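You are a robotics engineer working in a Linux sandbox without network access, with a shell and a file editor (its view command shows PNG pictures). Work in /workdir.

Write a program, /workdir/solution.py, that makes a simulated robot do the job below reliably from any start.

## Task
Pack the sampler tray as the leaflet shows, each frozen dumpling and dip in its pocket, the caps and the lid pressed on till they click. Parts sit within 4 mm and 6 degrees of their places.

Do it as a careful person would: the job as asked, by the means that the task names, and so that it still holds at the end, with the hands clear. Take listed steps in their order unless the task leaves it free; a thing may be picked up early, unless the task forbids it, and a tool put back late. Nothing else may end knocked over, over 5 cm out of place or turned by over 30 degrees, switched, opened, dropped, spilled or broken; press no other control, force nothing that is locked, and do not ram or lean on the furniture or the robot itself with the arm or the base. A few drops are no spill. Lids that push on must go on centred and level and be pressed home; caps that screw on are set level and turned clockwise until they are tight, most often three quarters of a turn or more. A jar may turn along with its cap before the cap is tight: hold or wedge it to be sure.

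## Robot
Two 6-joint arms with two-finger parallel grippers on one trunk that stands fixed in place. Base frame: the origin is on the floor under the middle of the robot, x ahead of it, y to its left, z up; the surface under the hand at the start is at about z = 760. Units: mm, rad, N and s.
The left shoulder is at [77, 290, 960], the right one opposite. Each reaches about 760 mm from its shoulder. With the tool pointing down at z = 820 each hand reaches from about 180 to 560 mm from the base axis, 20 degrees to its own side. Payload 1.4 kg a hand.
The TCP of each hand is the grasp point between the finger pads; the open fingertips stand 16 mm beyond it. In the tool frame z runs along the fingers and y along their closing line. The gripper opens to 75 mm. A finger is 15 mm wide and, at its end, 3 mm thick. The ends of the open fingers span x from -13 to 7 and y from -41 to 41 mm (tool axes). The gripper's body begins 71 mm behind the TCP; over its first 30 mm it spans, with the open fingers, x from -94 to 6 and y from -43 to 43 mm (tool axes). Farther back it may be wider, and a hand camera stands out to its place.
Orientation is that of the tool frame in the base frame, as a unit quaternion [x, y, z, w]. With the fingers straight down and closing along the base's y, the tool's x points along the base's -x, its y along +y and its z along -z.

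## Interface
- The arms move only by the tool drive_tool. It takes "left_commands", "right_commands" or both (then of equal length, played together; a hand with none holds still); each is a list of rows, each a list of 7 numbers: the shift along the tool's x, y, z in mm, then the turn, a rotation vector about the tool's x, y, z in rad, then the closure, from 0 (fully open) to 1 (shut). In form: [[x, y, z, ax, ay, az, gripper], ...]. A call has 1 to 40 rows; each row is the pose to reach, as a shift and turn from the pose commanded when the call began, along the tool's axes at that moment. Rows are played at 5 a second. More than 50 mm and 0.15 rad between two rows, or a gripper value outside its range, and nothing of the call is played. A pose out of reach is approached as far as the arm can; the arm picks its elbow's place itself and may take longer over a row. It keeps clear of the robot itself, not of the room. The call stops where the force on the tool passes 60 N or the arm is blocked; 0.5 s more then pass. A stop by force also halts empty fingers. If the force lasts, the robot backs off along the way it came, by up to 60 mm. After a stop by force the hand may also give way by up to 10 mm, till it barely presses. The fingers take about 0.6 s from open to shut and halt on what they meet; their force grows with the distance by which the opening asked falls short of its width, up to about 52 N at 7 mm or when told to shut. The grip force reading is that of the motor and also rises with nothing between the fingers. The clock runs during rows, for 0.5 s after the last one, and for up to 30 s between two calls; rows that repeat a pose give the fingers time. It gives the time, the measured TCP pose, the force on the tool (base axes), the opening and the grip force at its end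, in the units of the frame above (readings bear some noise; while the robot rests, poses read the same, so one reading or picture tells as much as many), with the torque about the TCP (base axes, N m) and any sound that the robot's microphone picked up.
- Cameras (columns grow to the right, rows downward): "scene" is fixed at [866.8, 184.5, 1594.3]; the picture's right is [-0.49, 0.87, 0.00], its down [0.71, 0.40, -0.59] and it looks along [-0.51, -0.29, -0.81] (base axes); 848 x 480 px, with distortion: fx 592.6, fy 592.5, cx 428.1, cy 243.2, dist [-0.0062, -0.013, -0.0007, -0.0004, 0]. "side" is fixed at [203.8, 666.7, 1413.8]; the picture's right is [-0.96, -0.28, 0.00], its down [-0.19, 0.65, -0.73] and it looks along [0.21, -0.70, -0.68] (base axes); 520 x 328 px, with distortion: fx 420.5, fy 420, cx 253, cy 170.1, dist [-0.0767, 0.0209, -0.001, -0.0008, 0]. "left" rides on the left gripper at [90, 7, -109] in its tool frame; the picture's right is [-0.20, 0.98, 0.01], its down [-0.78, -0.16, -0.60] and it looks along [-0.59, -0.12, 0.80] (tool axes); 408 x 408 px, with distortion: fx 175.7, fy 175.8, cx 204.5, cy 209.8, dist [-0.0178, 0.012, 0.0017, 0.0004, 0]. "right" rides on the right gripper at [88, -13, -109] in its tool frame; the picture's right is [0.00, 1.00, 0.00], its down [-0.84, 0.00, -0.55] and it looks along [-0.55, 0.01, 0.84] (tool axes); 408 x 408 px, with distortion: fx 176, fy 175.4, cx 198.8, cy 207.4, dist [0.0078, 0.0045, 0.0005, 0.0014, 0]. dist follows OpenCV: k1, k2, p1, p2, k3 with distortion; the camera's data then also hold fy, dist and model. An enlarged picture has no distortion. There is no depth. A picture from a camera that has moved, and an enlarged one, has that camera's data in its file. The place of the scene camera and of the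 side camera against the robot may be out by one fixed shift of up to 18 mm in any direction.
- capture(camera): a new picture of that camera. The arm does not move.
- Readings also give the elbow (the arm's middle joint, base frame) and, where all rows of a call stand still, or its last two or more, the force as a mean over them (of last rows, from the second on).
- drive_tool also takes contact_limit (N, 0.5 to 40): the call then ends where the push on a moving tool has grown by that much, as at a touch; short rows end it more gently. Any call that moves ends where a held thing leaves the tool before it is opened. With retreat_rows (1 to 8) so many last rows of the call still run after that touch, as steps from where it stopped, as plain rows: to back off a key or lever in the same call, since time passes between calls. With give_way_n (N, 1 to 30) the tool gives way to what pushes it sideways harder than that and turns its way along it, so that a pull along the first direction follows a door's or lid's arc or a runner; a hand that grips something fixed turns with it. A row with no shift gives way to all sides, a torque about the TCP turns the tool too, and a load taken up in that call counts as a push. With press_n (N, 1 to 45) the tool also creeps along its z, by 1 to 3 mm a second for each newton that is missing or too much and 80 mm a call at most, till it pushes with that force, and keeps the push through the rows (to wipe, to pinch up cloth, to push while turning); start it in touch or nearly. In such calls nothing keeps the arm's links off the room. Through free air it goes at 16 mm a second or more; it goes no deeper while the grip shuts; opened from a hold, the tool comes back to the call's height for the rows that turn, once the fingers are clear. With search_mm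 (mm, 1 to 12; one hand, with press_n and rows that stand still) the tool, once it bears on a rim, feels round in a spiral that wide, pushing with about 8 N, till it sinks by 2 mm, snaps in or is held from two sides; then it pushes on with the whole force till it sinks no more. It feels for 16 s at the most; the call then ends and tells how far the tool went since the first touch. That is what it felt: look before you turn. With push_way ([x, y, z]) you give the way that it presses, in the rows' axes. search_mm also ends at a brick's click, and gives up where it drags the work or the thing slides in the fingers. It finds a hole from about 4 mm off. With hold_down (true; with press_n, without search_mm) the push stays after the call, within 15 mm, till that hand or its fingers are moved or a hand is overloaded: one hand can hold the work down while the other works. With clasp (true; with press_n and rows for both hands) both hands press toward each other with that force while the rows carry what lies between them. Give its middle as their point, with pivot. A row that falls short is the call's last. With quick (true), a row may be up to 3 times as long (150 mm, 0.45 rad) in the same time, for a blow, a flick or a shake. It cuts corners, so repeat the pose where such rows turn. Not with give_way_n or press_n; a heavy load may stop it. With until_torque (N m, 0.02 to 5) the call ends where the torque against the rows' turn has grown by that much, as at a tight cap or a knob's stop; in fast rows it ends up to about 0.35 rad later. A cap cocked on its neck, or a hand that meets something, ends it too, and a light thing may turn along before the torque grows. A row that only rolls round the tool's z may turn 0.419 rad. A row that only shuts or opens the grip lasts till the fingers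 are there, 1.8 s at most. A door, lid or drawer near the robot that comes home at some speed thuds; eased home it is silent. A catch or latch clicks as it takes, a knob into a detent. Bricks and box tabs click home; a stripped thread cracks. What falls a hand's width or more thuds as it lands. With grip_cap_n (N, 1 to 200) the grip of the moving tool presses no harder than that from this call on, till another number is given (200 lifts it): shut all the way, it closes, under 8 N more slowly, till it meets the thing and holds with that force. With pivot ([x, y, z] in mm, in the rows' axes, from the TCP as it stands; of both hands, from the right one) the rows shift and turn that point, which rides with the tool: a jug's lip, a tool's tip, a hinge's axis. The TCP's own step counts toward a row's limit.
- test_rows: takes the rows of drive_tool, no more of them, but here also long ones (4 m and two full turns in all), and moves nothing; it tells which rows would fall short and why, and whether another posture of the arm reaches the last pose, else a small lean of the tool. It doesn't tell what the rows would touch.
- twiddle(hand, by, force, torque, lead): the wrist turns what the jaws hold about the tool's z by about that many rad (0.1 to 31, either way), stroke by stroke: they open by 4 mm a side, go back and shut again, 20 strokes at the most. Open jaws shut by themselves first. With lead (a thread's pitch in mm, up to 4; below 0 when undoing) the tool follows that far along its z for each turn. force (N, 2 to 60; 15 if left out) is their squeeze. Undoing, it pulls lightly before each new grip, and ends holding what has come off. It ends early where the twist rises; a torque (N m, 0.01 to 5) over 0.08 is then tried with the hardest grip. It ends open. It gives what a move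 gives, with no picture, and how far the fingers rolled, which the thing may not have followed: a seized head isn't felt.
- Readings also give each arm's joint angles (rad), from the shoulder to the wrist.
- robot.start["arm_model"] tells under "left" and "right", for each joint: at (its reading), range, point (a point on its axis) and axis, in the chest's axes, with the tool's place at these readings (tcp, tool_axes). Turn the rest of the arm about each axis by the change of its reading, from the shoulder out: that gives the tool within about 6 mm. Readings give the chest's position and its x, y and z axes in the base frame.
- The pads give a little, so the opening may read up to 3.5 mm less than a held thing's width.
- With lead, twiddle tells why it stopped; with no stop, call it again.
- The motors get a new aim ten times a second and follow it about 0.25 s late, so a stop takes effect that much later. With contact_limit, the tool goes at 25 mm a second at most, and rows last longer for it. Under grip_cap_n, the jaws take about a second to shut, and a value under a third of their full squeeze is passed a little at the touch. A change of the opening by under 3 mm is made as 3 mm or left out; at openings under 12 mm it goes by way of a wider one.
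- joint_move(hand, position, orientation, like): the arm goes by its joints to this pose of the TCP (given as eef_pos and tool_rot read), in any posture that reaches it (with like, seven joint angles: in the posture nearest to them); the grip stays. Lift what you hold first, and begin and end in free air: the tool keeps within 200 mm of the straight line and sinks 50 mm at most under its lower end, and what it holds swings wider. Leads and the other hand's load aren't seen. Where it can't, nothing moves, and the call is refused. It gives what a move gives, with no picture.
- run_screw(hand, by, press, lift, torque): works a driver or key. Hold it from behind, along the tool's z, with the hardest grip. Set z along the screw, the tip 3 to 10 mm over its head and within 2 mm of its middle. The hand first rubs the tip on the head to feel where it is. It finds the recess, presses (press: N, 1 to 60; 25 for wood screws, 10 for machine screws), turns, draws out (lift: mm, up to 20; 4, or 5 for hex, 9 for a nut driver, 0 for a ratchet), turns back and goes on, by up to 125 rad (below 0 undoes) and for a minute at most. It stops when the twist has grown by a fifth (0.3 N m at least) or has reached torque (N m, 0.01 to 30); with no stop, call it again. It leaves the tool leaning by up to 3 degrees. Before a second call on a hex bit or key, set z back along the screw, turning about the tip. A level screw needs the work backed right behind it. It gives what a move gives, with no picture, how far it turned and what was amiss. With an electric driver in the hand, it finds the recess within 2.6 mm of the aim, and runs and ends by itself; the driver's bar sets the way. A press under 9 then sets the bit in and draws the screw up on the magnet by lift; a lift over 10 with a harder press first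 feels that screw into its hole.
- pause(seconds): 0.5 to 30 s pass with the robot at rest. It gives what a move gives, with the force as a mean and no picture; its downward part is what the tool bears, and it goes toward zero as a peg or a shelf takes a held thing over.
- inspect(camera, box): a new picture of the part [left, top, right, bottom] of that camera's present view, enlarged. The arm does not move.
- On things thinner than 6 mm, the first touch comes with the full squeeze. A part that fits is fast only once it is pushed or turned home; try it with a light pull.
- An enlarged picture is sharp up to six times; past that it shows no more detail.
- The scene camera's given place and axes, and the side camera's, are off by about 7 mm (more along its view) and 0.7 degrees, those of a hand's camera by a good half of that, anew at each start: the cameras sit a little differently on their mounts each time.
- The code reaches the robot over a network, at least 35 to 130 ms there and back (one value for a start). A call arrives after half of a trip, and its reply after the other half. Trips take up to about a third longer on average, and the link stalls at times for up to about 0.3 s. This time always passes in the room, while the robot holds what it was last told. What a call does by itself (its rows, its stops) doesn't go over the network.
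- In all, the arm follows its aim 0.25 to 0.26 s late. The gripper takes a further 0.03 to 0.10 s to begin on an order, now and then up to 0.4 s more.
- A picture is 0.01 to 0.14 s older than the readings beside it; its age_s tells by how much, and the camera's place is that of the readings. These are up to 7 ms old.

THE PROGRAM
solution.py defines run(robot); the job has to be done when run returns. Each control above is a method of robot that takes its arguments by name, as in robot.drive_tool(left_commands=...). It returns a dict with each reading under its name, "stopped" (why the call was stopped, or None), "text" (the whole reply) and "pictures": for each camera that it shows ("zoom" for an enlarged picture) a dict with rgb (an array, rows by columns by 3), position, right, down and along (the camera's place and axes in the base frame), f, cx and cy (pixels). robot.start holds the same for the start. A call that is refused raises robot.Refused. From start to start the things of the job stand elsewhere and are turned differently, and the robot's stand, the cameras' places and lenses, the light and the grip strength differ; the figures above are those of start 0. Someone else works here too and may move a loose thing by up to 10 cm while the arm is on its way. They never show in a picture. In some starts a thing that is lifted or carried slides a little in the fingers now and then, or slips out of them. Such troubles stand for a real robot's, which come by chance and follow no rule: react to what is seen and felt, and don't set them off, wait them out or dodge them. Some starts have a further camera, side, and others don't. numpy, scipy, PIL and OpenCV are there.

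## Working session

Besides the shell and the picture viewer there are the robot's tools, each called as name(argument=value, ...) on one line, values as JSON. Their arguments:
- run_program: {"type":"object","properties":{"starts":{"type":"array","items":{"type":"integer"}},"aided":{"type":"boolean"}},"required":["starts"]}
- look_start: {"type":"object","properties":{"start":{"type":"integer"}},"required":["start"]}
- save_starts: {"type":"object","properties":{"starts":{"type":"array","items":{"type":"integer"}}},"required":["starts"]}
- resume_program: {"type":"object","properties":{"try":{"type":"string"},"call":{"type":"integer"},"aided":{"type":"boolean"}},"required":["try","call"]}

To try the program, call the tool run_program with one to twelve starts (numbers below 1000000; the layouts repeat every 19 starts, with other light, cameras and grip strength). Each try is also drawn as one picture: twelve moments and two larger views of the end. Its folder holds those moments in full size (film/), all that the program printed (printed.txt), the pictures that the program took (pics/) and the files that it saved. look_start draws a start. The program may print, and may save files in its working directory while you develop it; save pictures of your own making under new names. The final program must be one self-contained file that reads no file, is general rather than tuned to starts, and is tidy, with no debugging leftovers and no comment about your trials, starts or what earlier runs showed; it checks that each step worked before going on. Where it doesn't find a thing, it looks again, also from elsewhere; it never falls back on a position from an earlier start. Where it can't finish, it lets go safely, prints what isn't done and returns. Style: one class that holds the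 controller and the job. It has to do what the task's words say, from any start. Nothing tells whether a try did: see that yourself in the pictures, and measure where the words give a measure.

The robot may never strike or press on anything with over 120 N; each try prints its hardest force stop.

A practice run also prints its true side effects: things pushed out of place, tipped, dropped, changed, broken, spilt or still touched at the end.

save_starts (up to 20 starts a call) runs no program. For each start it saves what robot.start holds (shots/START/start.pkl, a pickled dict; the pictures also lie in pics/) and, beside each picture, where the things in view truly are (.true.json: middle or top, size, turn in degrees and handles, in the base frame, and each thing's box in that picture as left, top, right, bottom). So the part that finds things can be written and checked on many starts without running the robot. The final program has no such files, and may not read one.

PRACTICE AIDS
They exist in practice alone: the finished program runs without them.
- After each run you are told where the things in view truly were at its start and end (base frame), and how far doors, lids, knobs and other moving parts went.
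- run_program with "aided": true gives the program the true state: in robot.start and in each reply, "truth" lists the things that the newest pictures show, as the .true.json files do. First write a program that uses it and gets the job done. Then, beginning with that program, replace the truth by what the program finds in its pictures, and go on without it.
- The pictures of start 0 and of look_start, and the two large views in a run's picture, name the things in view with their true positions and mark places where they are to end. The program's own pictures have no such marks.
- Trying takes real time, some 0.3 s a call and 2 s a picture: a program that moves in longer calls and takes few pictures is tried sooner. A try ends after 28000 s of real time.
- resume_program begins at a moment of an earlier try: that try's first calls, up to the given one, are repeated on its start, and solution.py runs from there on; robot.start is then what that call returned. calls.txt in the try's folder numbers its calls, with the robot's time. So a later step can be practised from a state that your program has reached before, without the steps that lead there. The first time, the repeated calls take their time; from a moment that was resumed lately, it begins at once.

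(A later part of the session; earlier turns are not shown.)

```bash
cd /workdir && cat src/d_parts.py src/e_motion.py
```

```text
    # Finding parts

    def everything(self):
        """The loose parts and the packed ones."""
        return self.things + [SimpleNamespace(kind=slot.kind, colour=slot.colour, pose=self.tray_pose() @ slot.lies)
                              for slot in self.slots if slot.lies is not None]

    def outline_of(self, kind, pose):
        """The outline of a part, less what is sunk into the tray at this pose."""
        sunk = (self.state[2] - 1 - pose[2, 3]) * self.over_tray(pose)
        cloud = np.maximum(kind.cloud * self.scale, (-np.inf, -np.inf, sunk))
        return lambda eye: silhouette(cloud, eye)

    def body_of(self, kind, pose):
        return carry(pose, kind.body * self.scale)

    @staticmethod
    def colour_at(view, pixels, names):
        """The one of these colours that most of the pixels have, or None."""
        tints = sample(view.tints, pixels)[sample(view.clear, pixels) > 0.99] @ (1, 1j)
        hues, strengths = np.array(list(COLOURS.values())).T
        nearest = 1 + np.abs(np.angle(tints[:, None] / np.exp(1j * hues[1:] * DEG))).argmin(1)
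        votes = np.bincount(nearest * (np.abs(tints) > 0.45 * strengths[nearest]), minlength=len(COLOURS))
        count, name = max((count, name) for count, name in zip(votes, COLOURS) if name in names)
        return name if count > max(len(pixels) / 5, len(tints) / 3) else None

    def over_tray(self, pose, margin=0):
        place = np.linalg.solve(self.tray_pose(), pose)[:2, 3]
        return (np.abs(place) < np.array([125.5, 74.8]) * self.scale + margin).all()

    @staticmethod
    def crispness(view, pixels, normals, zoom):
        """How well (0 to 1) a sharp edge, of whatever colours, runs along the part of an outline that shows."""
        width = max(1, 0.3 * zoom)
        down, across = np.gradient(blur(np.log(view.rgb + 8), width) * width, axis=(0, 1))
        edges = blur(np.dstack([across ** 2 - down ** 2, 2 * across * down, across ** 2 + down ** 2])
                     @ np.repeat(np.eye(3, dtype=np.float32), 3, 0), width)
        lines = pixels[:, None] + max(5, 2.5 * zoom) * np.array([[0], [-1], [1]]) * normals[:, None]
        on, inside, outside = np.moveaxis(sample(edges, lines), 1, 0)
        aligned = np.maximum((on[:, :2] * either_way(normals)[:, 2:]).sum(1), 0)
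        shares = aligned / (on[:, 2] + 3 * np.minimum(inside, outside)[:, 2] + 0.004 ** 2)
        return np.average(shares, weights=(sample(view.clear, pixels) > 0.99) + 1e-6)

    def measure(self, view, part, pose, spread):
        """Fit a part's outline near a pose; it has no support unless the colour within is the part's."""
        spread = np.array(spread) * (1, 1, 1, DEG, DEG, DEG if part.kind.turns == 2 else 1e-5)
        outline = self.outline_of(part.kind, pose)
        fit = self.align(view, part.colour, outline, pose, np.diag(spread ** 2), 3)
        _, pixels, normals = self.draw(view, outline, fit.pose)
        inside, around = (pixels.mean(0) + (pixels - pixels.mean(0)) * np.resize(reach, (len(pixels), 1))
                          for reach in ([0.3, 0.55, 0.8], [1.2, 1.4]))
        coloured = fit.shown > 0.3 and self.colour_at(view, inside, COLOURS) == part.colour
        if part.colour == "white" and self.over_tray(fit.pose) and fit.pose[2, 3] < self.state[2] + 5:
            coloured &= np.median(sample(view.rgb, inside)) > 1.6 * np.percentile(sample(view.rgb, around), 40)
        fit.support = self.crispness(view, pixels, normals, view.f / np.linalg.norm((view.eye - pose)[:3, 3])) if coloured else 0
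        return fit

    def comb(self, view, colour, outline, places, yaws, rise, span, grain):
        """Hunt for an outline, in these turns, round each of the places that a view shows."""
        found = []
        for place in places:
            if sample(view.clear, project(view, place + corners((-span, 0, span), (-span, 0, span), [rise]))).any():
                found += self.hunt(view, colour, outline, shift(*place) @ turn(2, yaws), place[2] + rise, span, grain)
        return found

    def probe(self, view, part, poses, span):
        """Hunt for a part's outline across the line of sight."""
        middle = carry(poses[0], (0, 0, part.kind.waist))
        ray = unit(view.eye[:3, 3] - middle)
        upright = nudge(np.r_[0, 0, 0, unit(np.cross(ray, (0, 0, 1))) * np.arccos(ray[2])])
        tipped = SimpleNamespace(**{**vars(view), "eye": upright @ view.eye})
        found = self.hunt(tipped, part.colour, self.outline_of(part.kind, poses[0]), upright @ poses,
                          carry(upright, middle)[2], span, 1.2)
        return [(score, np.linalg.solve(upright, pose)) for score, pose in found]

    def refind(self, view, part, pose, spread=(8, 8, 3, 0.3, 0.3, 15)):
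        """The best fit for a part that may lie a little off the given pose."""
        yaws = np.array([0, -0.5, 0.5, -1, 1] if part.kind.turns == 2 else [0]) * spread[5] * DEG
        ray, fits = (view.eye - pose)[:3, 3], []
        for start in [pose] + self.pick_apart(self.probe(view, part, pose @ turn(2, yaws), 13), 2, 2):
            along = np.linalg.lstsq(ray[:, None] / np.c_[list(spread[:3])], (pose - start)[:3, 3] / spread[:3], rcond=None)[0]
            fits.append(self.measure(view, part, shift(*along * ray) @ start, spread))
        return max(fits, key=lambda fit: fit.support + 0.04 * (fit is fits[0]))

    def level(self, view, part, pose):
        """A fitted pose made level. White on steel shows its distance badly, so the other dumplings tell its height."""
        place = pose[:3, 3]
        if part.kind is DUMPLING and part.colour == "white" and not self.over_tray(pose):
            heights = [thing.pose[2, 3] for thing in self.things if thing.kind is DUMPLING and thing.colour != "white"]
            floor = np.median(heights + [self.table + STEEL_FLOOR])
            ray = view.eye[:3, 3] - place - (0, 0, DUMPLING.waist)
            place = place + ray * (np.clip(place[2], floor - 2, floor + 1) - place[2]) / ray[2]
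        return shift(*place) @ turn(2, heading(pose))

    def locate(self, hand, part, pose):
        """Check a find from two more sides; its pose, or None if it doesn't hold up."""
        merits, poses = [], []
        for side in (1, -1):
            view = self.face(hand, self.body_of(part.kind, pose), pose[:3, 3] + (-60, 90 * side, 210), 14)
            fit = self.refind(view, part, pose)
            merits.append(fit.support + fit.score)
            poses.append(self.level(view, part, fit.pose))
            if fit.support < 0.6 or np.mean(merits) < 1.2 + 0.08 * len(merits):
                return None
        return shift(*np.mean(poses, axis=0)[:3, 3]) @ turn(2, heading(poses[-1]))

    def missing(self):
        """One open slot for each sort of part of which too few are known."""
        def count(parts, like):
            return sum(part.kind is like.kind and part.colour == like.colour for part in parts)

        wanted = [slot for slot in self.slots if slot.lies is None]
        return list({(slot.kind.name, slot.colour): slot for slot in wanted
                     if count(self.things, slot) < count(wanted, slot)}.values())

    def gather(self, view, part, cells):
        """Note the parts of one sort that a view shows round these places, as long as any are missing."""
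        kind = part.kind
        feet = cells + (0, 0, STEEL_FLOOR * (kind is DUMPLING))
        yaws = np.arange(0, 180, 10 if kind.turns == 2 else 180) * DEG
        found = self.comb(view, part.colour, self.outline_of(kind, shift()), feet, yaws, kind.waist, 0.62 * CELL, 1.5)
        for pose in self.pick_apart([find for find in found if find[0] > LIKELY], 15, 6):
            fit = self.refind(view, part, pose)
            others = [other.pose[:2, 3] for other in self.everything() if other.colour == part.colour]
            new = all(np.linalg.norm(other - fit.pose[:2, 3]) > 20 for other in others)
            needed = any(slot.kind is kind and slot.colour == part.colour for slot in self.missing())
            if new and needed and fit.support + fit.score > 1.25 and fit.shown > 0.6:
                pose = self.locate(view.hand, part, pose)
                if pose is not None:
                    self.things.append(SimpleNamespace(kind=kind, colour=part.colour, pose=pose))

    def survey(self, near, width):
        """Look the table over in squares so many cells wide, outward from a place, till no part is missing."""
        steps = (np.arange(width) - (width - 1) / 2) * CELL
        squares = []
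        for middle in near + corners(*[np.arange(-7, 8) * width * CELL] * 2, [self.table - near[2]]):
            cells = middle + corners(steps, steps, [0])
            x, y, _ = cells.T
            usable = (x > 150) & (np.abs(y) < 720) & (np.hypot(x - 60, np.abs(y) - 300) < 690)
            usable &= self.room(cells, self.leaflet_solid()) > -4
            squares += [cells[usable]] * int(usable.any())
        place = near
        while squares and self.missing():
            squares.sort(key=lambda cells: np.linalg.norm(cells.mean(0) - near) + 0.8 * np.linalg.norm(cells.mean(0) - place))
            cells = squares.pop(0)
            place = cells.mean(0)
            hand = self.busy if place[1] * SIDE[self.busy] > -70 else OTHER[self.busy]
            field = (cells[:, None] + corners((-65, 65), (-65, 65), (0, 45))).reshape(-1, 3)
            view = self.face(hand, field, place + (-70, 0, 200 + 45 * width))
            for part in self.missing():
                self.gather(view, part, cells)

    def search(self):
        """Survey the table again and again, from where a part was last seen, till none is missing."""
        for width in (3, 2, 2, 3, 2):
            self.survey(self.last_seen + self.random.uniform(-20, 20, 3), width)
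        if self.missing():
            raise RuntimeError("not found: " + ", ".join(f"{slot.colour} {slot.kind.name}" for slot in self.missing()))

    # The leaflet

    def fit_leaflet(self, view, places, yaws):
        """Find the leaflet by its panel FROM ABOVE, round these places; False if it doesn't show."""
        spread = np.diag([30, 30, 30, 0.06, 0.06, 0.3]) ** 2
        found = self.comb(view, "grey", leaflet_outline(LEAFLET_FIGURES[:1]), places, yaws, 40, 73, 3)
        for pose, first in product(self.pick_apart(found, 10, 16), (1, 2)):
            for figures in (first, 2, 4):
                fit = self.align(view, "grey", leaflet_outline(LEAFLET_FIGURES[:figures]), pose, spread, 12)
                pose = fit.pose
            if fit.support > 0.8 and fit.shown > 0.6:
                self.leaflet = pose
                return True
        return False

    def find_leaflet(self, hand):
        for y, yaw in product((130, 250, 0), (0, 0.5, -0.5)):
            self.travel(hand, hand_pose((360, y * SIDE[hand], 1000), yaw, 0.85))
            view = self.look(hand, carry(self.lens(hand).eye, corners((-90, 90), (-110, 40), [100])))
            if self.fit_leaflet(view, corners(range(420, 900, 130), range(-500, 560, 130), [self.table]),
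                                np.arange(-52, 53, 4) * DEG):
                return
        raise RuntimeError("the leaflet was not found")

    def read_colours(self, hand, spots, names):
        """Which of these colours the leaflet shows at each spot."""
        patches = [carry(self.leaflet, on_leaflet(spot + corners(range(-5, 6), range(-3, 4), [0])[:, :2])) for spot in spots]
        view = self.look(hand, np.vstack(patches), 14)
        return [self.colour_at(view, project(view, patch), names) for patch in patches]

    def read_leaflet(self, hand):
        """List the slots in the order of the leaflet's steps, each with the colour that it shows there."""
        doughs, dips = ["white", "green", "purple"], ["red", "yellow"]
        for _ in range(6):
            eye = carry(self.leaflet, (-230, 110, 240)) + self.random.normal(0, 25, 3)
            view = self.face(hand, carry(self.leaflet, on_leaflet(np.vstack(LEAFLET_FIGURES + [STEP_ICONS]))), eye, 20)
            if not self.fit_leaflet(view, [self.leaflet[:3, 3]], heading(self.leaflet) + np.arange(-9, 10, 3) * DEG):
                continue
            steps = [self.read_colours(hand, [icon], doughs + dips)[0] for icon in STEP_ICONS]
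            plan = self.read_colours(hand, PLAN_MIDDLE + PLAN_SCALE * LONG_POCKETS, doughs)
            slots = []
            for step, icon in zip(steps, STEP_ICONS):
                if step in dips:
                    pots = self.read_colours(hand, icon + DRAWN_POTS, dips)
                    slots += [(POT, colour, (*at, -POCKET_DEPTH)) for colour, at in zip(pots, ROUND_POCKETS)]
                slots += [(DUMPLING, colour, (*at, -POCKET_DEPTH)) for colour, at in zip(plan, LONG_POCKETS) if colour == step]
            self.note("leaflet", steps, [c for _, c, _ in slots], plan, self.leaflet[:3, 3] - (0, 0, self.table))
            if sorted(str(colour) for _, colour, _ in slots) == sorted(3 * doughs + dips):
                slots += [(CAP, "white", (*at, CAP_SEAT)) for at in ROUND_POCKETS] + [(LID, "teal", (0, 0, LID_SEAT))]
                self.slots = [SimpleNamespace(kind=kind, colour=colour, place=np.array(place), lies=None, clicked=False)
                              for kind, colour, place in slots]
                return
        raise RuntimeError("the leaflet could not be read")

    # Moving

    def readings_for(self, hand, tool):
        """The joint readings at which the tool really has this pose, or each of a stack of poses."""
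        errors = self.state[ARM_STATE[hand]]
        q = joints_for(hand, shift(*-errors[24:]) @ tool) - errors[:6]
        return q - errors[6:12] * weight_torques(hand, q if q.ndim == 1 else self.arms[hand].q)

    def play(self, hand, aims, **options):
        """Send the tool through these commanded poses; False if something stopped it."""
        arm, poses = self.arms[hand], []
        for aim in aims:
            start = poses[-1] if poses else arm.aim
            step = step_between(start, aim)
            parts = int(max(np.linalg.norm(step[:3]) / 48, np.linalg.norm(step[3:]) / 0.145)) + 1
            poses += [start @ nudge(step * (part + 1) / parts) for part in range(parts)]
        for first in range(0, len(poses), 40):
            rows = [[*step_between(arm.aim, pose).tolist(), arm.closure] for pose in poses[first:first + 40]]
            self.take_readings(self.robot.drive_tool(**{hand + "_commands": rows}, **options))
            arm.aim = poses[first:first + 40][-1]
            if self.reply["stopped"] or "out of reach" in self.reply["text"]:
                arm.aim = link_poses(hand, arm.q + DEAD_BAND * arm.way * (not self.reply["stopped"]))[-1]
                return False
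        return True

    def follow(self, hand, path, learn=0.12):
        """Go through joint readings in free air, leading each joint by the lag that its friction causes."""
        arm, aims, ways = self.arms[hand], [], np.zeros(6)
        path = [np.clip(q, JOINT_MIN - 0.12, JOINT_MAX + 0.07) for q in path if np.isfinite(q).all()] or [arm.q]
        for before, q in zip([arm.q, *path], path):
            ways = np.where(np.abs(q - before) > 2e-4, np.sign(q - before), ways)
            aims.append(q + arm.lags.mean(0) + ways * (arm.lags[1] - arm.lags[0]) / 2)
        if not self.play(hand, [link_poses(hand, q)[-1] for q in aims + aims[-1:]]):
            return False
        arm.lags += learn * (aims[-1] - arm.q - arm.lags) * [ways < 0, ways > 0]
        arm.lags = np.clip(arm.lags, -3 * DEAD_BAND, 3 * DEAD_BAND)
        return True

    def slide(self, hand, tool, pace=12.0, learn=0.12):
        """Move the tool in a straight line, pace mm a row."""
        start = self.true_tool(hand)
        step = step_between(start, tool)
        rows = int(max(np.linalg.norm(step[:3]) / pace, np.linalg.norm(step[3:]) / 0.08)) + 1
        path = [self.readings_for(hand, start @ nudge(step * (row + 1) / rows)) for row in range(rows)]
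        return self.follow(hand, path, learn)

    def settle(self, hand, tool, tolerance, tries=7):
        """Bring the tool within tolerance (mm sideways and in height, degrees of tilt and yaw) with few joints.

        False if it can't even get near.
        """
        arm = self.arms[hand]
        lags = arm.lags.copy()
        weigh = block_diag(tool[:3, :3], tool[:3, :3] / DEG) / np.array(tolerance)[[0, 0, 1, 2, 2, 3], None]
        for _ in range(tries):
            miss = weigh @ step_between(self.true_tool(hand), tool)
            if miss @ miss < 1:
                break
            rates, choices = weigh @ arm_jacobian(hand, arm.q), []
            for used in list(product((0, 1), repeat=6))[1:]:
                change = np.linalg.lstsq(rates * used, miss, rcond=None)[0] * used
                choices.append((np.sum((miss - rates @ change) ** 2) + np.sum((rates * used * JOINT_JERK) ** 2), change))
            self.follow(hand, [arm.q + min(choices, key=lambda choice: choice[0])[1]], learn=0.55)
        arm.lags += 0.8 * (lags - arm.lags)
        return np.linalg.norm(step_between(self.true_tool(hand), tool) / (6, 6, 6, 0.08, 0.08, 0.08)) < 1

    def set_fingers(self, hand, gap, **options):
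        arm = self.arms[hand]
        arm.closure = float(np.clip(1 - gap / 75, 0, 1))
        self.play(hand, [arm.aim] * 3, **options)

    def reachable(self, hand, tools):
        q = self.readings_for(hand, tools)
        return ((q > JOINT_MIN) & (q < JOINT_MAX)).all(-1)

    def raised(self, hand, tool, height):
        """The pose this far above another, tipped outward where the arm would be too short."""
        hinge = unit(np.cross(tool[:3, 3] - (60, 300 * SIDE[hand], 0), (0, 0, 1))) @ tool[:3, :3]
        for angle in np.arange(0, 45, 1.5) * DEG:
            pose = shift(z=height) @ tool @ nudge(np.r_[0, 0, 0, angle * hinge])
            q = self.readings_for(hand, pose)
            if q[2] > JOINT_MIN[2] - 0.1 and q[3] < JOINT_MAX[3] + 0.04:
                break
        return pose

    def rise(self, hand):
        """Lift the hand straight up till fingers and load are above the small parts."""
        tool, load = self.true_tool(hand), self.arms[hand].load
        lowest = load.pose[2, 3] if load else tool[2, 3] - 16
        tops = [pose[2, 3] + size[2] for pose, size in self.part_solids(load) if np.linalg.norm(pose[:2, 3] - tool[:2, 3]) < 60]
        height = max(tops + [self.table + 40]) + 16 - lowest
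        if height > 3:
            self.slide(hand, self.raised(hand, tool, height), learn=0)

    def travel(self, hand, tool):
        """Take the tool to a pose by as low a way as keeps the hand and its load clear of everything."""
        if hand != self.busy:
            self.park(self.busy)
        arm, start, routes, self.busy = self.arms[hand], self.true_tool(hand), [], hand
        points = np.vstack(hand_points(max(arm.gap, 75 * (1 - arm.closure))))
        if arm.load:
            points = np.r_[points, self.body_of(arm.load.kind, arm.hold)]
        step, goal = step_between(start, tool), self.readings_for(hand, tool)
        rows = int(max(np.linalg.norm(step[:3]) / 36, np.linalg.norm(step[3:]) / 0.12, np.abs(goal - arm.q).max() / 0.14)) + 2
        tools = np.array([self.true_tool(hand, q, 0) for q in np.linspace(arm.q, goal, rows)])
        for draw, level in product((0, 70, 140), (0, 85, 105, 130, 170)):
            tools[:, :3, 3] = np.linspace(start[:3, 3], tool[:3, 3], rows)
            tools[:, 0, 3] -= draw * np.sin(np.linspace(0, np.pi, rows))
            route = np.array([self.raised(hand, pose, max(0, self.table + level - pose[2, 3])) for pose in tools])
            routes.append((self.room(carry(route, points), self.solids(arm.load)).min(), route))
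            if routes[-1][0] > 13:
                break
        route = max(routes, key=lambda route: int(route[0] / 3))[1]
        route = [route[0]] * int(route[0, 2, 3] > start[2, 3] + 5) + [*route] + [route[-1]] * int(route[-1, 2, 3] > tool[2, 3] + 5)
        self.follow(hand, [self.readings_for(hand, pose) for pose in route] + [goal])

    def park(self, hand):
        self.rise(hand)
        self.travel(hand, hand_pose((230, 450 * SIDE[hand], 1000), 0.1 * SIDE[hand], 0.25))

    def face(self, hand, points, eye, margin=8, ease=30):
        """Bring a hand's camera near a place from which it sees these points, and take their picture."""
        arm, random, count = self.arms[hand], self.random, 1500
        swing = np.arctan2(eye[1] - 300 * SIDE[hand], eye[0] + 60)
        tools = hand_pose((0, 0, 0), swing + random.uniform(-1.3, 1.3, count), random.uniform(-0.2, 1.1, count),
                          random.uniform(-0.3, 0.3, count))
        strays = random.standard_normal((count, 3)) * random.choice((3, 15, 40, 90), (count, 1))
        tools[:, :3, 3] = eye + strays - tools[:, :3, :3] @ arm.mount[:3, 3]
        local = carry(np.linalg.inv(tools @ arm.mount), points)
        seen = (np.abs(local[..., 0]) < local[..., 2]) & (np.abs(local[..., 1] + 0.48 * local[..., 2]) < 0.55 * local[..., 2])
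        rays = (eye + strays)[:, None] - points
        seen &= points[:, 0] + rays[..., 0] * (845 - points[:, 2]) / np.maximum(rays[..., 2], 50) > 155  # past the plate's edge
        costs = np.linalg.norm(strays, axis=1) + 500 * (1 - seen.mean(1))
        costs += ease * np.abs(self.readings_for(hand, tools) - arm.q).max(1)
        usable = self.reachable(hand, tools) & (tools[:, 0, 3] > 230) & (tools[:, 2, 3] > self.table + 85)
        body, solids = np.vstack(hand_points(75)), self.solids(arm.load)
        if not arm.load:
            arm.closure = 0.0
        for tool in tools[usable][np.argsort(costs[usable])]:
            if self.room(carry(tool, body), solids).min() > 30:
                self.travel(hand, tool)
                break
        return self.look(hand, points, margin)

    # Planning

    def leaflet_solid(self):
        """The leaflet with its stand; far away as long as it isn't known."""
        return [(self.leaflet @ turn(1, LEAFLET_LEAN) @ shift(195, 128, -100), (200, 205, 390))]

    def part_solids(self, apart):
        return [(part.pose, np.array(part.kind.size) * self.scale) for part in self.everything() if part is not apart]

    def solids(self, apart=None):
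        """Pose and size of all that stands in the way, apart from one thing."""
        tray = self.tray_pose() @ shift(z=-TRAY_HEIGHT * self.scale), np.array([125.5, 74.8, TRAY_HEIGHT]) * self.scale
        return [tray] + self.part_solids(apart) + self.leaflet_solid() + ROBOT_BODY

    @staticmethod
    def room(points, solids):
        """How far each point is from the nearest of these solids."""
        room = np.full(points.shape[:-1], np.inf)
        for pose, (half_x, half_y, height) in solids:
            x, y, z = np.moveaxis((points - pose[:3, 3]) @ pose[:3, :3], -1, 0)
            radius = half_y if half_y < 30 else 5
            beside = np.hypot(np.maximum(np.abs(x) - half_x + radius, 0), np.maximum(np.abs(y) - half_y + radius, 0))
            room = np.minimum(room, np.maximum(beside - radius, z - height))
        return room

    def strain(self, hand, tools, gap, apart, rise=20):
        """How hard each of these tool poses is to reach and how cramped it is; inf where it can't be done."""
        usable = self.reachable(hand, tools) & self.reachable(hand, shift(z=rise) @ tools)
        q, solids = self.readings_for(hand, tools)[usable], self.solids(apart)
        fingers, rest = (carry(tools[usable], points) for points in hand_points(gap))
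        near = np.minimum(self.room(rest, solids), rest[..., 2] - self.table).min(-1)
        strain = np.full(usable.shape, np.inf)
        strain[usable] = ((q[:, 5] / 2.4) ** 4 + (0.55 / q[:, 2]) ** 4 + np.maximum(1 - near / 14, 0) ** 2 * 8
                          + np.maximum(1 - self.room(fingers, solids).min(-1) / 2.5, 0) ** 2 / 4)
        return strain

    def grasps(self, kind):
        """The ways to hold a part: the tool's pose in its frame, the width gripped and how awkward that is."""
        grasps = []
        leans = range(-24, 25, 3) if kind is DUMPLING else [0]
        for (yaw, width), pitch, lean in product(kind.widths.items(), range(-18, 49, 6), leans):
            tool = hand_pose((0, 0, kind.waist * self.scale), yaw * DEG, pitch * DEG, lean * DEG) @ shift(z=-16)
            spare = carry(tool, hand_points(width)[0])[:, 2].min() - kind.low * self.scale
            grasps.append(SimpleNamespace(tool=tool @ shift(z=max(3, spare / -tool[2, 2])), width=width * self.scale,
                                          cost=((pitch - 5) / 28) ** 2 + (lean / 9) ** 2 + yaw / 120))
        return grasps

    def free_spots(self, thing):
        """Random poses at which a part can be laid aside: where the dumplings stood, or on the table well away."""
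        count, random = 4000, self.random
        poses = shift(random.uniform(230, 640, count), random.uniform(-500, 300, count), self.table)
        poses = poses @ turn(2, random.uniform(0, np.pi, count))
        bodies = self.body_of(thing.kind, poses)
        feet = self.body_of(thing.kind, poses @ np.diag([0.6, 0.6, 0, 1]))[..., :2]
        on_steel = (self.steel.find_simplex(feet) >= 0).all(1) & (thing.kind is not LID)
        on_table = (self.worktop.find_simplex(feet) >= 0).all(1)
        on_table &= np.linalg.norm(bodies[..., :2] - (self.steel.min_bound + self.steel.max_bound) / 2, axis=2).min(1) > 185
        poses[on_steel, 2, 3] += STEEL_FLOOR * self.scale
        return poses[(on_steel | on_table) & (self.room(bodies, self.solids(thing)).min(1) > 12)][:80]

    def best_moves(self, thing, starts, ends):
        """The easiest move of a part with one grip, from each start to each end; one of the two is a single pose.

        After setbacks chance has a say, so that a grip that fails isn't tried for ever.
        """
        kind, grasps = thing.kind, self.grasps(thing.kind)
        if len(starts) + len(ends) > 2:
            grasps = [grasp for grasp in grasps if grasp.cost < 6]
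        turns = turn(2, np.arange(kind.turns) * 2 * np.pi / kind.turns)
        tools, options = turns[:, None] @ np.array([grasp.tool for grasp in grasps]), []
        for hand in SIDE:
            take, put = np.broadcast_arrays(*(self.strain(hand, poses[:, None, None] @ tools, grasps[0].width + 11, thing,
                                                          kind.size[2] / 2) for poses in (starts, ends)))
            take = take + self.random.uniform(0, 1, take.shape[1:]) ** 0.2 * 2 * max(self.setbacks - 1, 0)
            costs = take.min(1) + put.min(1) + [grasp.cost for grasp in grasps]
            options.append([SimpleNamespace(cost=costs[i, g], hand=hand, grasp=grasps[g], thing=thing,
                                            take=turns[take[i, :, g].argmin()], put=turns[put[i, :, g].argmin()])
                            for i, g in enumerate(costs.argmin(1))])
        return [min(pair, key=lambda move: move.cost) for pair in zip(*options)]

    def plan(self, slot):
        """The next move for a slot: a fitting part goes into it, or first to a spot from where that is easier."""
        seat = self.seat(slot)
        things = [thing for thing in self.things if thing.kind is slot.kind and thing.colour == slot.colour]
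        things = [thing for thing in things if self.over_tray(thing.pose)] or things
        move = min((self.best_moves(thing, thing.pose[None], seat[None])[0] for thing in things),
                   key=lambda move: (move.cost, move.thing.pose[1, 3]))
        move.slot = slot
        if move.cost > 3:
            spots = self.free_spots(move.thing)
            legs = self.best_moves(move.thing, move.thing.pose[None], spots), self.best_moves(move.thing, spots, seat[None])
            for spot, first, second in zip(spots, *legs):
                first.cost, first.slot, first.spot = first.cost + second.cost + 2, None, spot
                move = min(move, first, key=lambda option: option.cost)
        if not np.isfinite(move.cost):
            raise RuntimeError(f"a {slot.colour} {slot.kind.name} or its place is out of reach")
        return move

    def seat(self, slot):
        return self.tray_pose() @ shift(*slot.place * self.scale)
```

```bash
cd /workdir && cat src/f_job.py; cat dev/spy.py dev/full.py; cat tools/mk.sh
```

```text
    # Handling

    def close_up(self, hand, part, pose, margin):
        return self.look(hand, carry(pose, part.kind.cloud * self.scale), margin)

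    def forget(self, thing):
        """Give up what is known of a part's place, so that it is looked for anew."""
        self.things = [other for other in self.things if other is not thing]
        self.last_seen = thing.pose[:3, 3]

    def confirm(self, hand, thing, needed):
        """Look whether a part still lies about where it did, and note its place."""
        view = self.close_up(hand, thing, thing.pose, 45)
        fit = self.refind(view, thing, thing.pose)
        if fit.support < needed:
            self.forget(thing)
            return False
        thing.pose = self.level(view, thing, fit.pose)
        return True

    def pick_up(self, move):
        """Grip a part and lift it; False if it isn't in the fingers then."""
        hand, thing, grasp = move.hand, move.thing, move.grasp
        arm, kind = self.arms[hand], thing.kind
        thing.pose = thing.pose @ move.take
        for gap in np.minimum(grasp.width + np.array([20, 16, 13, 10]), 75):
            if self.room(carry(thing.pose @ grasp.tool, hand_points(gap)[0]), self.solids(thing)).min() > 2:
                break
        arm.closure, top = 1 - gap / 75, kind.size[2] - kind.low + 4
        self.travel(hand, self.raised(hand, thing.pose @ grasp.tool, top + 35))
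        for height in (top, 0, 0, 0):
            if not self.confirm(hand, thing, 0.6 if height else LIKELY):
                return False
            tool = self.raised(hand, thing.pose @ grasp.tool, height)
            if np.linalg.norm(step_between(self.true_tool(hand), tool)[:3]) < 3.5:
                break
            self.slide(hand, tool)
            if not self.settle(hand, tool, (2, 3, 3, 3) if height else (1.3, 1, 2, 1.5)):
                return False
        else:
            return False
        self.set_fingers(hand, 0, grip_cap_n=kind.squeeze)
        hold = np.linalg.solve(self.true_tool(hand), thing.pose)
        self.note("gripped", arm.gap, grasp.width, step_between(np.linalg.inv(grasp.tool), hold))
        if abs(arm.gap + 1 - grasp.width) > 4:
            self.set_fingers(hand, gap)
            return False
        arm.load, arm.hold, arm.width, arm.source = thing, hold, grasp.width, thing.pose
        self.rise(hand)
        if self.feel_load(hand):
            self.measure_load(hand, self.close_up(hand, thing, thing.pose, 45))
        return bool(arm.load)

    def feel_load(self, hand):
        """Whether the part is still in the fingers; if not, it counts as lost here."""
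        arm = self.arms[hand]
        if arm.gap < arm.width - 6 or "left the tool" in str(self.reply.get("stopped")):
            self.note("lost", arm.gap)
            self.forget(arm.load)
            arm.load = None
        return bool(arm.load)

    def measure_load(self, hand, view):
        """Note how the part sits in the fingers."""
        arm = self.arms[hand]
        tool = view.eye @ np.linalg.inv(self.true_mount(hand, self.state))
        fit = self.measure(view, arm.load, tool @ arm.hold, (2, 1.5, 0.4, 1, 1, 2))
        if fit.support < SURE:
            slid = self.refind(view, arm.load, tool @ arm.hold, (6, 2, 4, 3, 10, 4))
            fit = slid if slid.support > fit.support + 0.15 else fit
        if fit.support > LIKELY:
            arm.hold = np.linalg.solve(tool, fit.pose)
            arm.load.pose = self.true_tool(hand) @ arm.hold

    def watch_tray(self, view):
        """Renew the tray's place from a close view; False if it isn't about where it was."""
        for doubt in (0.7, 7):
            self.loosen_tray(doubt)
            if self.sight_tray(view):
                return True
        return False

    def above(self, hand, seat, height):
        """The tool's pose that has the held part this high over a seat."""
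        return self.raised(hand, seat @ np.linalg.inv(self.arms[hand].hold), height)

    def lower(self, hand, seat, tolerance):
        """Let the held part sink from just above a seat; True if it goes all the way."""
        arm = self.arms[hand]
        kind = arm.load.kind
        if not self.settle(hand, self.above(hand, seat, kind.sink + 3), tolerance):
            return False
        for depth in (0, 2, 5):
            self.slide(hand, shift(z=-depth) @ seat @ np.linalg.inv(arm.hold), 4, learn=0)
            miss = step_between(seat, arm.load.pose)
            self.note("lower", depth, miss / (1, 1, 1, DEG, DEG, DEG), self.reply[hand + "_wrist_force"], arm.gap)
            if miss[2] < 2:
                break
        return miss[2] < 0.65 * kind.sink and np.linalg.norm(miss[:2]) < 2.2

    def let_go(self, hand):
        """Take the pressure off, so that the fingertips drag nothing along, open them and lift the hand."""
        arm = self.arms[hand]
        thing, arm.load = arm.load, None
        thing.pose = shift(*thing.pose[:3, 3]) @ turn(2, heading(thing.pose))
        self.play(hand, [shift(z=1.5) @ link_poses(hand, arm.q + arm.lags.mean(0))[-1]])
        self.note("eased", step_between(thing.pose, self.true_tool(hand) @ arm.hold) / (1, 1, 1, DEG, DEG, DEG))
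        self.set_fingers(hand, min(arm.width + 12, 75))
        self.rise(hand)

    def lay_aside(self, hand, spot):
        """Set the held part down on a free spot."""
        self.travel(hand, self.above(hand, spot, 50))
        if self.feel_load(hand):
            self.slide(hand, self.above(hand, spot, 10))
            self.lower(hand, shift(z=-1.5) @ spot, (3, 3, 3, 3))
            self.let_go(hand)

    def bring(self, move):
        """Take the held part into its slot, with an eye on it and on the tray; False if it doesn't get there."""
        hand, thing = move.hand, move.thing
        height, doubtful = 50, True
        for _ in range(8):
            seat = self.seat(move.slot) @ move.put
            if not np.isfinite(self.readings_for(hand, self.above(hand, seat, 50))).all():
                break
            (self.travel if height == 50 else self.slide)(hand, self.above(hand, seat, height))
            if not self.feel_load(hand):
                break
            view = self.close_up(hand, thing, thing.pose, 85)
            if not self.watch_tray(view) and doubtful:
                self.rise(hand)
                self.find_tray(hand, 50)
                height, doubtful = 50, np.linalg.norm((self.seat(move.slot) - seat)[:2, 3]) > 5
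                continue
            self.measure_load(hand, view)
            seat = self.seat(move.slot) @ move.put
            if height < 50 and self.lower(hand, seat, (0.6, 1.5, 2, 0.25 if thing.kind is LID else 1.5)):
                return self.feel_load(hand)
            height = thing.kind.sink + 4 if np.linalg.norm((thing.pose - seat)[:2, 3]) < 8 else 50
        return False

    def check_slot(self, view, slot):
        """Measure the part in a slot; True if it lies there well within the tolerance."""
        seat = self.seat(slot)
        fit = self.refind(view, slot, seat, (4, 4, 0.5, 1, 1, 8))
        miss = step_between(seat, fit.pose)
        self.note("check", slot.colour, slot.kind.name, round(fit.support, 2), miss / (1, 1, 1, DEG, DEG, DEG))
        good = fit.support > LIKELY and np.linalg.norm(miss[:2]) < 3 and abs(miss[5]) < 4 * DEG
        slot.lies = np.linalg.solve(self.tray_pose(), fit.pose) if good else None
        self.last_seen = seat[:3, 3]
        if not good and fit.support > SURE:
            self.things.append(SimpleNamespace(kind=slot.kind, colour=slot.colour, pose=self.level(view, slot, fit.pose)))
        return good

    def fill(self, slot):
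        """Move a part toward a slot; False on a setback."""
        move = self.plan(slot)
        hand, clicks = move.hand, self.clicks
        self.spy_move(move)
        if not self.pick_up(move):
            return False
        if not move.slot:
            self.lay_aside(hand, move.spot @ move.put)
            return True
        if not self.bring(move):
            return False
        self.let_go(hand)
        self.forget(move.thing)
        slot.lies, slot.clicked = np.linalg.solve(self.tray_pose(), move.thing.pose), self.clicks > clicks
        view = self.close_up(hand, slot, self.seat(slot), 85)
        self.watch_tray(view)
        return slot.clicked or self.check_slot(view, slot)

    def press(self, slot):
        """Push a cap or the lid down at its middle with the shut fingertips; True if it clicks."""
        def aim(force):
            wrench = np.r_[-force * tool[2, :3], 0, 0, 0]
            q = self.readings_for(hand, shift(z=-0.25 * force) @ tool)
            return link_poses(hand, q + wrench @ arm_jacobian(hand, q) / JOINT_STIFFNESS)[-1]

        top = carry(self.tray_pose() @ slot.lies, (0, 0, slot.kind.size[2] * self.scale))
        yaws, pitches = np.array(list(product(range(-90, 91, 10), range(8, 45, 4)))).T * DEG
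        tools = hand_pose(top, yaws, pitches) @ shift(-4.5, 0, -16)
        costs = {hand: self.strain(hand, tools, 0, None) + 2 * pitches ** 2 + self.readings_for(hand, tools)[:, 5] ** 2
                 for hand in SIDE}
        hand = min(SIDE, key=lambda hand: np.nanmin(np.r_[costs[hand], np.inf]))
        tool, clicks = tools[np.nanargmin(costs[hand])], self.clicks
        self.travel(hand, self.raised(hand, tool, 25))
        self.set_fingers(hand, 0, grip_cap_n=20)
        self.slide(hand, shift(z=5) @ tool)
        self.settle(hand, shift(z=5) @ tool, (1, 1.5, 2, 3))
        self.slide(hand, shift(z=-2) @ tool, learn=0)
        for force in range(6, 49, 6):
            moved = self.play(hand, [aim(force - 3), aim(force), aim(force)])
            slot.clicked = self.clicks > clicks
            self.note("press", force, self.true_tool(hand)[:3, 3] - tool[:3, 3], self.reply[hand + "_wrist_force"], slot.clicked)
            if slot.clicked or not moved:
                break
        if moved:
            self.play(hand, [aim(less) for less in np.linspace(force, 0, 6)[1:]])
        self.slide(hand, self.raised(hand, tool, 25), learn=0)
        self.set_fingers(hand, 75)
        view = self.close_up(hand, slot, self.seat(slot), 85)
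        self.watch_tray(view)
        if not slot.clicked and self.check_slot(view, slot) and self.setbacks % 2:
            slot.lies = None
        return slot.clicked

    def withdraw(self):
        """Put back what a hand still holds and lift the hand clear."""
        arm = self.arms[self.busy]
        self.rise(self.busy)
        if arm.load:
            self.lay_aside(self.busy, arm.source)

    # The job

    def sight_fingers(self, hand):
        """Measure where the fingertips are against the hand's camera, before a background that shows them."""
        shifts = ARM_STATE[hand].start + np.arange(18, 21)
        for y, pitch in product((130, 280), (0.85, 0.25, 0.55)):
            self.travel(hand, hand_pose((360, y * SIDE[hand], 1000), 0, pitch))
            tool = self.true_tool(hand)
            view = self.look(hand, carry(tool, np.vstack(FINGERS)), 14)
            fit = self.fit_fingers(view, tool)
            self.spy_fit("fingers", view, line_outline(FINGERS), fit, tool)
            if fit.support > 0.85:
                self.state[shifts] += step_between(fit.pose, tool)[:3]
                self.spread[shifts, shifts] = np.array([0.3, 0.2, 0.4]) ** 2
                return

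    def find_tray(self, hand, doubt):
        """Find the tray from above, near its last place or else anywhere."""
        self.loosen_tray(doubt)
        for y, yaw in product((130, 0, 250), (0, -0.5, 0.5)):
            self.travel(hand, hand_pose((320, y * SIDE[hand], 1010), yaw * SIDE[hand], 0.25))
            if doubt < 100 and self.sight_tray(self.look(hand, self.tray_points(), 40)):
                return
            if self.search_tray(self.look(hand, corners((350, 680), (-450, 250), [self.table]))):
                return
        raise RuntimeError("the sampler tray was not found")

    def calibrate_arm(self, hand):
        """Look at the tray from all round till the arm's errors are known."""
        good = 0
        for _ in range(16):
            eye = self.state[:3] + self.random.uniform((-260, -70, 140), (-60, 280, 270)) * (1, SIDE[hand], 1)
            good += self.sight_tray(self.face(hand, self.tray_points(), eye + (0, 0, 60 * (good < 2)), 15, ease=-10))
            if good == 8:
                return
        raise RuntimeError(f"the {hand} arm could not be calibrated")

    def prepare(self):
        """Calibrate both arms, read the leaflet and find all parts."""
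        self.sight_fingers("left")
        self.sight_fingers("right")
        self.find_tray("right", 300)
        self.find_tray("left", 0)
        self.find_leaflet("left")
        self.calibrate_arm("left")
        self.read_leaflet("left")
        self.calibrate_arm("right")
        self.survey(self.state[:3] - (80, 0, 0), 3)
        self.last_seen = np.median([self.state[:3]] + [thing.pose[:3, 3] for thing in self.things], axis=0)
        self.search()
        self.worktop = Delaunay(np.vstack([self.body_of(thing.kind, thing.pose) for thing in self.things])[:, :2])
        self.steel = Delaunay(np.vstack([self.body_of(DUMPLING, thing.pose @ np.diag([0.6, 0.6, 0, 1]))
                                         for thing in self.things if thing.kind is DUMPLING])[:, :2])

    def check_filling(self):
        """Look the packed parts over from above; those that don't lie well count as loose again."""
        hand = "right" if self.state[1] < 0 else "left"
        self.loosen_tray(2)
        if not self.sight_tray(self.face(hand, self.tray_points(), self.state[:3] + (-60, 0, 240))):
            self.find_tray(hand, 50)
            return False
        packed = [slot for slot in self.slots if slot.lies is not None and slot.kind is not LID]
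        uppermost = {tuple(slot.place[:2]): slot for slot in packed}.values()
        return all([self.check_slot(self.close_up(hand, slot, self.seat(slot), 25), slot) for slot in uppermost if not slot.clicked])

    def advance(self, slot):
        """Take one step toward having a slot filled and, if it has to click, pressed home; False on a setback."""
        if slot.lies is not None:
            return self.press(slot)
        self.search()
        if (slot.kind is LID or self.setbacks == 3) and not self.check_filling():
            return False
        return self.fill(slot)

    def undone(self):
        return [slot for slot in self.slots if slot.lies is None or (slot.kind.name in ("cap", "lid") and not slot.clicked)]

    def work(self):
        """Go through the leaflet's steps in their order."""
        for _ in range(50):
            undone = self.undone()
            if not undone or self.setbacks > PATIENCE:
                return
            if not self.advance(undone[0]):
                self.setbacks += 1
                self.withdraw()
            elif len(self.undone()) < len(undone):
                self.setbacks = 0

    def pack(self):
        """Do the whole job, or as much of it as can be done."""
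        try:
            self.prepare()
            self.work()
        except (RuntimeError, self.robot.Refused) as trouble:
            print("Stopped:", trouble)
        self.withdraw()
        self.park(self.busy)
        for slot in self.undone():
            print(f"Not done: {slot.colour} {slot.kind.name}")

import pickle, traceback, sys
PATIENCE=3
np.set_printoptions(precision=2,suppress=True,linewidth=200)
class Spy:
    def __init__(s,robot): s.r=robot;s.start=robot.start;s.Refused=robot.Refused;s.log=[];s.snaps={};s.tag=None;s.truth=robot.start.get('truth');s.out=open('notes.txt','w');s.last=robot.start
    def note(s,*a): print('%.0f #%d'%(s.last['time_s'],len(s.log)),*a,file=s.out,flush=True)
    def __getattr__(s,name):
        def call(**kw):
            r=getattr(s.r,name)(**kw)
            if 'truth' in r: s.truth=r['truth']
            if name in('inspect','capture'): s.log.append(dict(kind='pic',c=kw['camera'],pic=list(r['pictures'].values())[0],tag=s.tag,truth=r.get('truth'),state=s.P.state.copy()))
            else:
                s.last=r;s.log.append(dict(kind='move',kw=kw,r={k:v for k,v in r.items() if k not in('pictures','truth')}))
                odd=[l for l in r['text'].split('\n') if not l.startswith(('time_s','chest','left_','right_','left joints','right joints'))]
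                if odd or r['stopped']: s.note('TEXT',r['stopped'],odd,[k for k in r if not k.startswith(('time_s','chest','left','right','text','stopped','truth','pictures'))])
            return r
        return call
    def save(s): pickle.dump(dict(log=s.log,start=s.start,snaps=s.snaps),open('log.pkl','wb'))
def dbg_img(v): return np.ascontiguousarray(((v.rgb[...,::-1]/255)**.8*255).astype(np.uint8))
def dbg_over(im,v,outline,pose,col=(0,0,255)):
    _,px,n=Packer.draw(v,outline,pose)
    for a,b in zip(np.clip(px,-999,9999),n): cv2.line(im,tuple(np.int32(a*16)),tuple(np.int32((a+1.5*b)*16)),col,1,cv2.LINE_AA,4)
    return im
def st(a,b): return step_between(a,b)/[1,1,1,DEG,DEG,DEG]
def resumed(robot,run,call,cls=None):
    L=pickle.load(open(f'/workdir/runs/{run}/log.pkl','rb'));S=Spy(robot);S.start=L['start'];P=S.P=(cls or Packer)(S)
    for e in L['log'][:call]:
        if e['kind']=='pic': P.state=e['state'];continue
        for h in SIDE:
            if h+'_commands' in e['kw']: a=P.arms[h];r=e['kw'][h+'_commands'][-1];a.aim=a.aim@nudge(r[:6]);a.closure=r[6]
        P.take_readings(e['r'])
    return S,P,L

class Dev(Packer):
    def note(s,*a): s.robot.note(*a)
    def truth(s,part,pose):
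        nm={'dumpling':part.colour+' dumpling','pot':part.colour+' dip','cap':'pot cap','lid':'sampler lid'}[part.kind.name]
        T=[t for t in s.robot.truth or [] if 'tilt' in t]
        for t in T:
            if 'black' in t['name']: s.tt=t
        L=[t for t in T if nm in t['name']]
        if not L or not hasattr(s,'tt'): return ''
        tp=lambda t:np.r_[np.array(t['centre'][:2])-s.tt['centre'][:2]+s.state[:2],s.table+t['foot_top_z'][0]-s.tt['foot_top_z'][0]]
        t=min(L,key=lambda t:np.linalg.norm(tp(t)-pose[:3,3]))
        return 'fit-true %s yaw %.0f tilt %s'%((pose[:3,3]-tp(t)).round(1),((heading(pose)/DEG-t['yaw']+90)%180-90)*(part.kind.turns==2),t['tilt'])
    def spy_fit(s,tag,view,outline,fit,start,extra=''):
        cv2.imwrite('v%04d_%s.jpg'%(len(s.robot.log),tag),dbg_over(dbg_img(view),view,outline,fit.pose))
        s.note('   ',tag,'sup %.2f shown %.2f sur %.1f'%(fit.support,fit.shown,fit.surprise),st(start,fit.pose).round(1),extra)
    def develop(s,c,p):
        v=super().develop(c,p);s.robot.log[-1].update(eye=v.eye,clear=np.packbits(v.clear>.5),fits=[]);v.n=len(s.robot.log)-1;return v
    def keep(s,who,view,part,pose,fit):
        s.robot.log[view.n]['fits'].append(dict(who=who,kind=part.kind.name,colour=part.colour,start=pose,pose=fit.pose,support=fit.support,score=getattr(fit,'score',0)))
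        if who!='gather' or fit.support+fit.score>1.25: s.spy_fit(who+'_'+part.colour+part.kind.name,view,s.outline_of(part.kind,pose),fit,pose,'sc %.2f '%getattr(fit,'score',0)+s.truth(part,fit.pose))
    def refind(s,view,part,pose,*a):
        f=super().refind(view,part,pose,*a);s.keep(sys._getframe(1).f_code.co_name,view,part,pose,f);return f
    def measure(s,view,part,pose,*a):
        f=super().measure(view,part,pose,*a);who=sys._getframe(1).f_code.co_name
        if who=='measure_load': s.keep('held',view,part,pose,f)
        return f
    def settle(s,hand,tool,*a):
        n=len(s.robot.log);r=super().settle(hand,tool,*a);s.note('    settle',len(s.robot.log)-n,st(tool,s.true_tool(hand)).round(1),'' if r else 'FAR');return r
    def snapshot(s):
        s.robot.snaps[len(s.robot.log)]=pickle.dumps({k:v for k,v in vars(s).items() if k not in('robot','lenses','reply')})
    def advance(s,slot): s.snapshot();s.robot.save();s.note('STEP',s.slots.index(slot) if 0 else [x is slot for x in s.slots].index(True),slot.colour,slot.kind.name);r=super().advance(slot);r or s.note('SETBACK');return r
    def spy_move(s,m):
        e=Rotation.from_matrix((m.grasp.tool@FINGERS_DOWN)[:3,:3]).as_euler('ZXY',degrees=True)
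        s.note('MOVE',m.hand,m.thing.pose[:3,3].round(),'yaw %.0f lean %.0f pitch %.0f cost %.1f'%(e[0],e[1],-e[2],m.cost),'to slot' if m.slot else 'RELAY %s'%m.spot[:3,3].round())
def restored(robot,run,call):
    L=pickle.load(open(f'/workdir/runs/{run}/log.pkl','rb'));S=Spy(robot);S.start=L['start'];P=S.P=Dev(S);vars(P).update(pickle.loads(L['snaps'][call]))
    for t in P.things+P.slots: t.kind={k.name:k for k in(DUMPLING,POT,CAP,LID)}[t.kind.name]
    S.log=L['log'][:call];S.snaps={k:v for k,v in L['snaps'].items() if k<=call};P.take_readings([e for e in S.log if e['kind']=='move'][-1]['r'])
    return S,P
def run(robot):
    S=Spy(robot);P=S.P=Dev(S)
    try: P.pack()
    except Exception: S.note(traceback.format_exc());print('crashed',traceback.format_exc()[-300:])
    finally: P.snapshot();S.save()
cd /workdir; if [ "$1" = final ]; then cat src/*.py > solution.py; else cat src/[a-y]_*.py dev/spy.py dev/$1.py > solution.py; fi; python -c "import solution"
```

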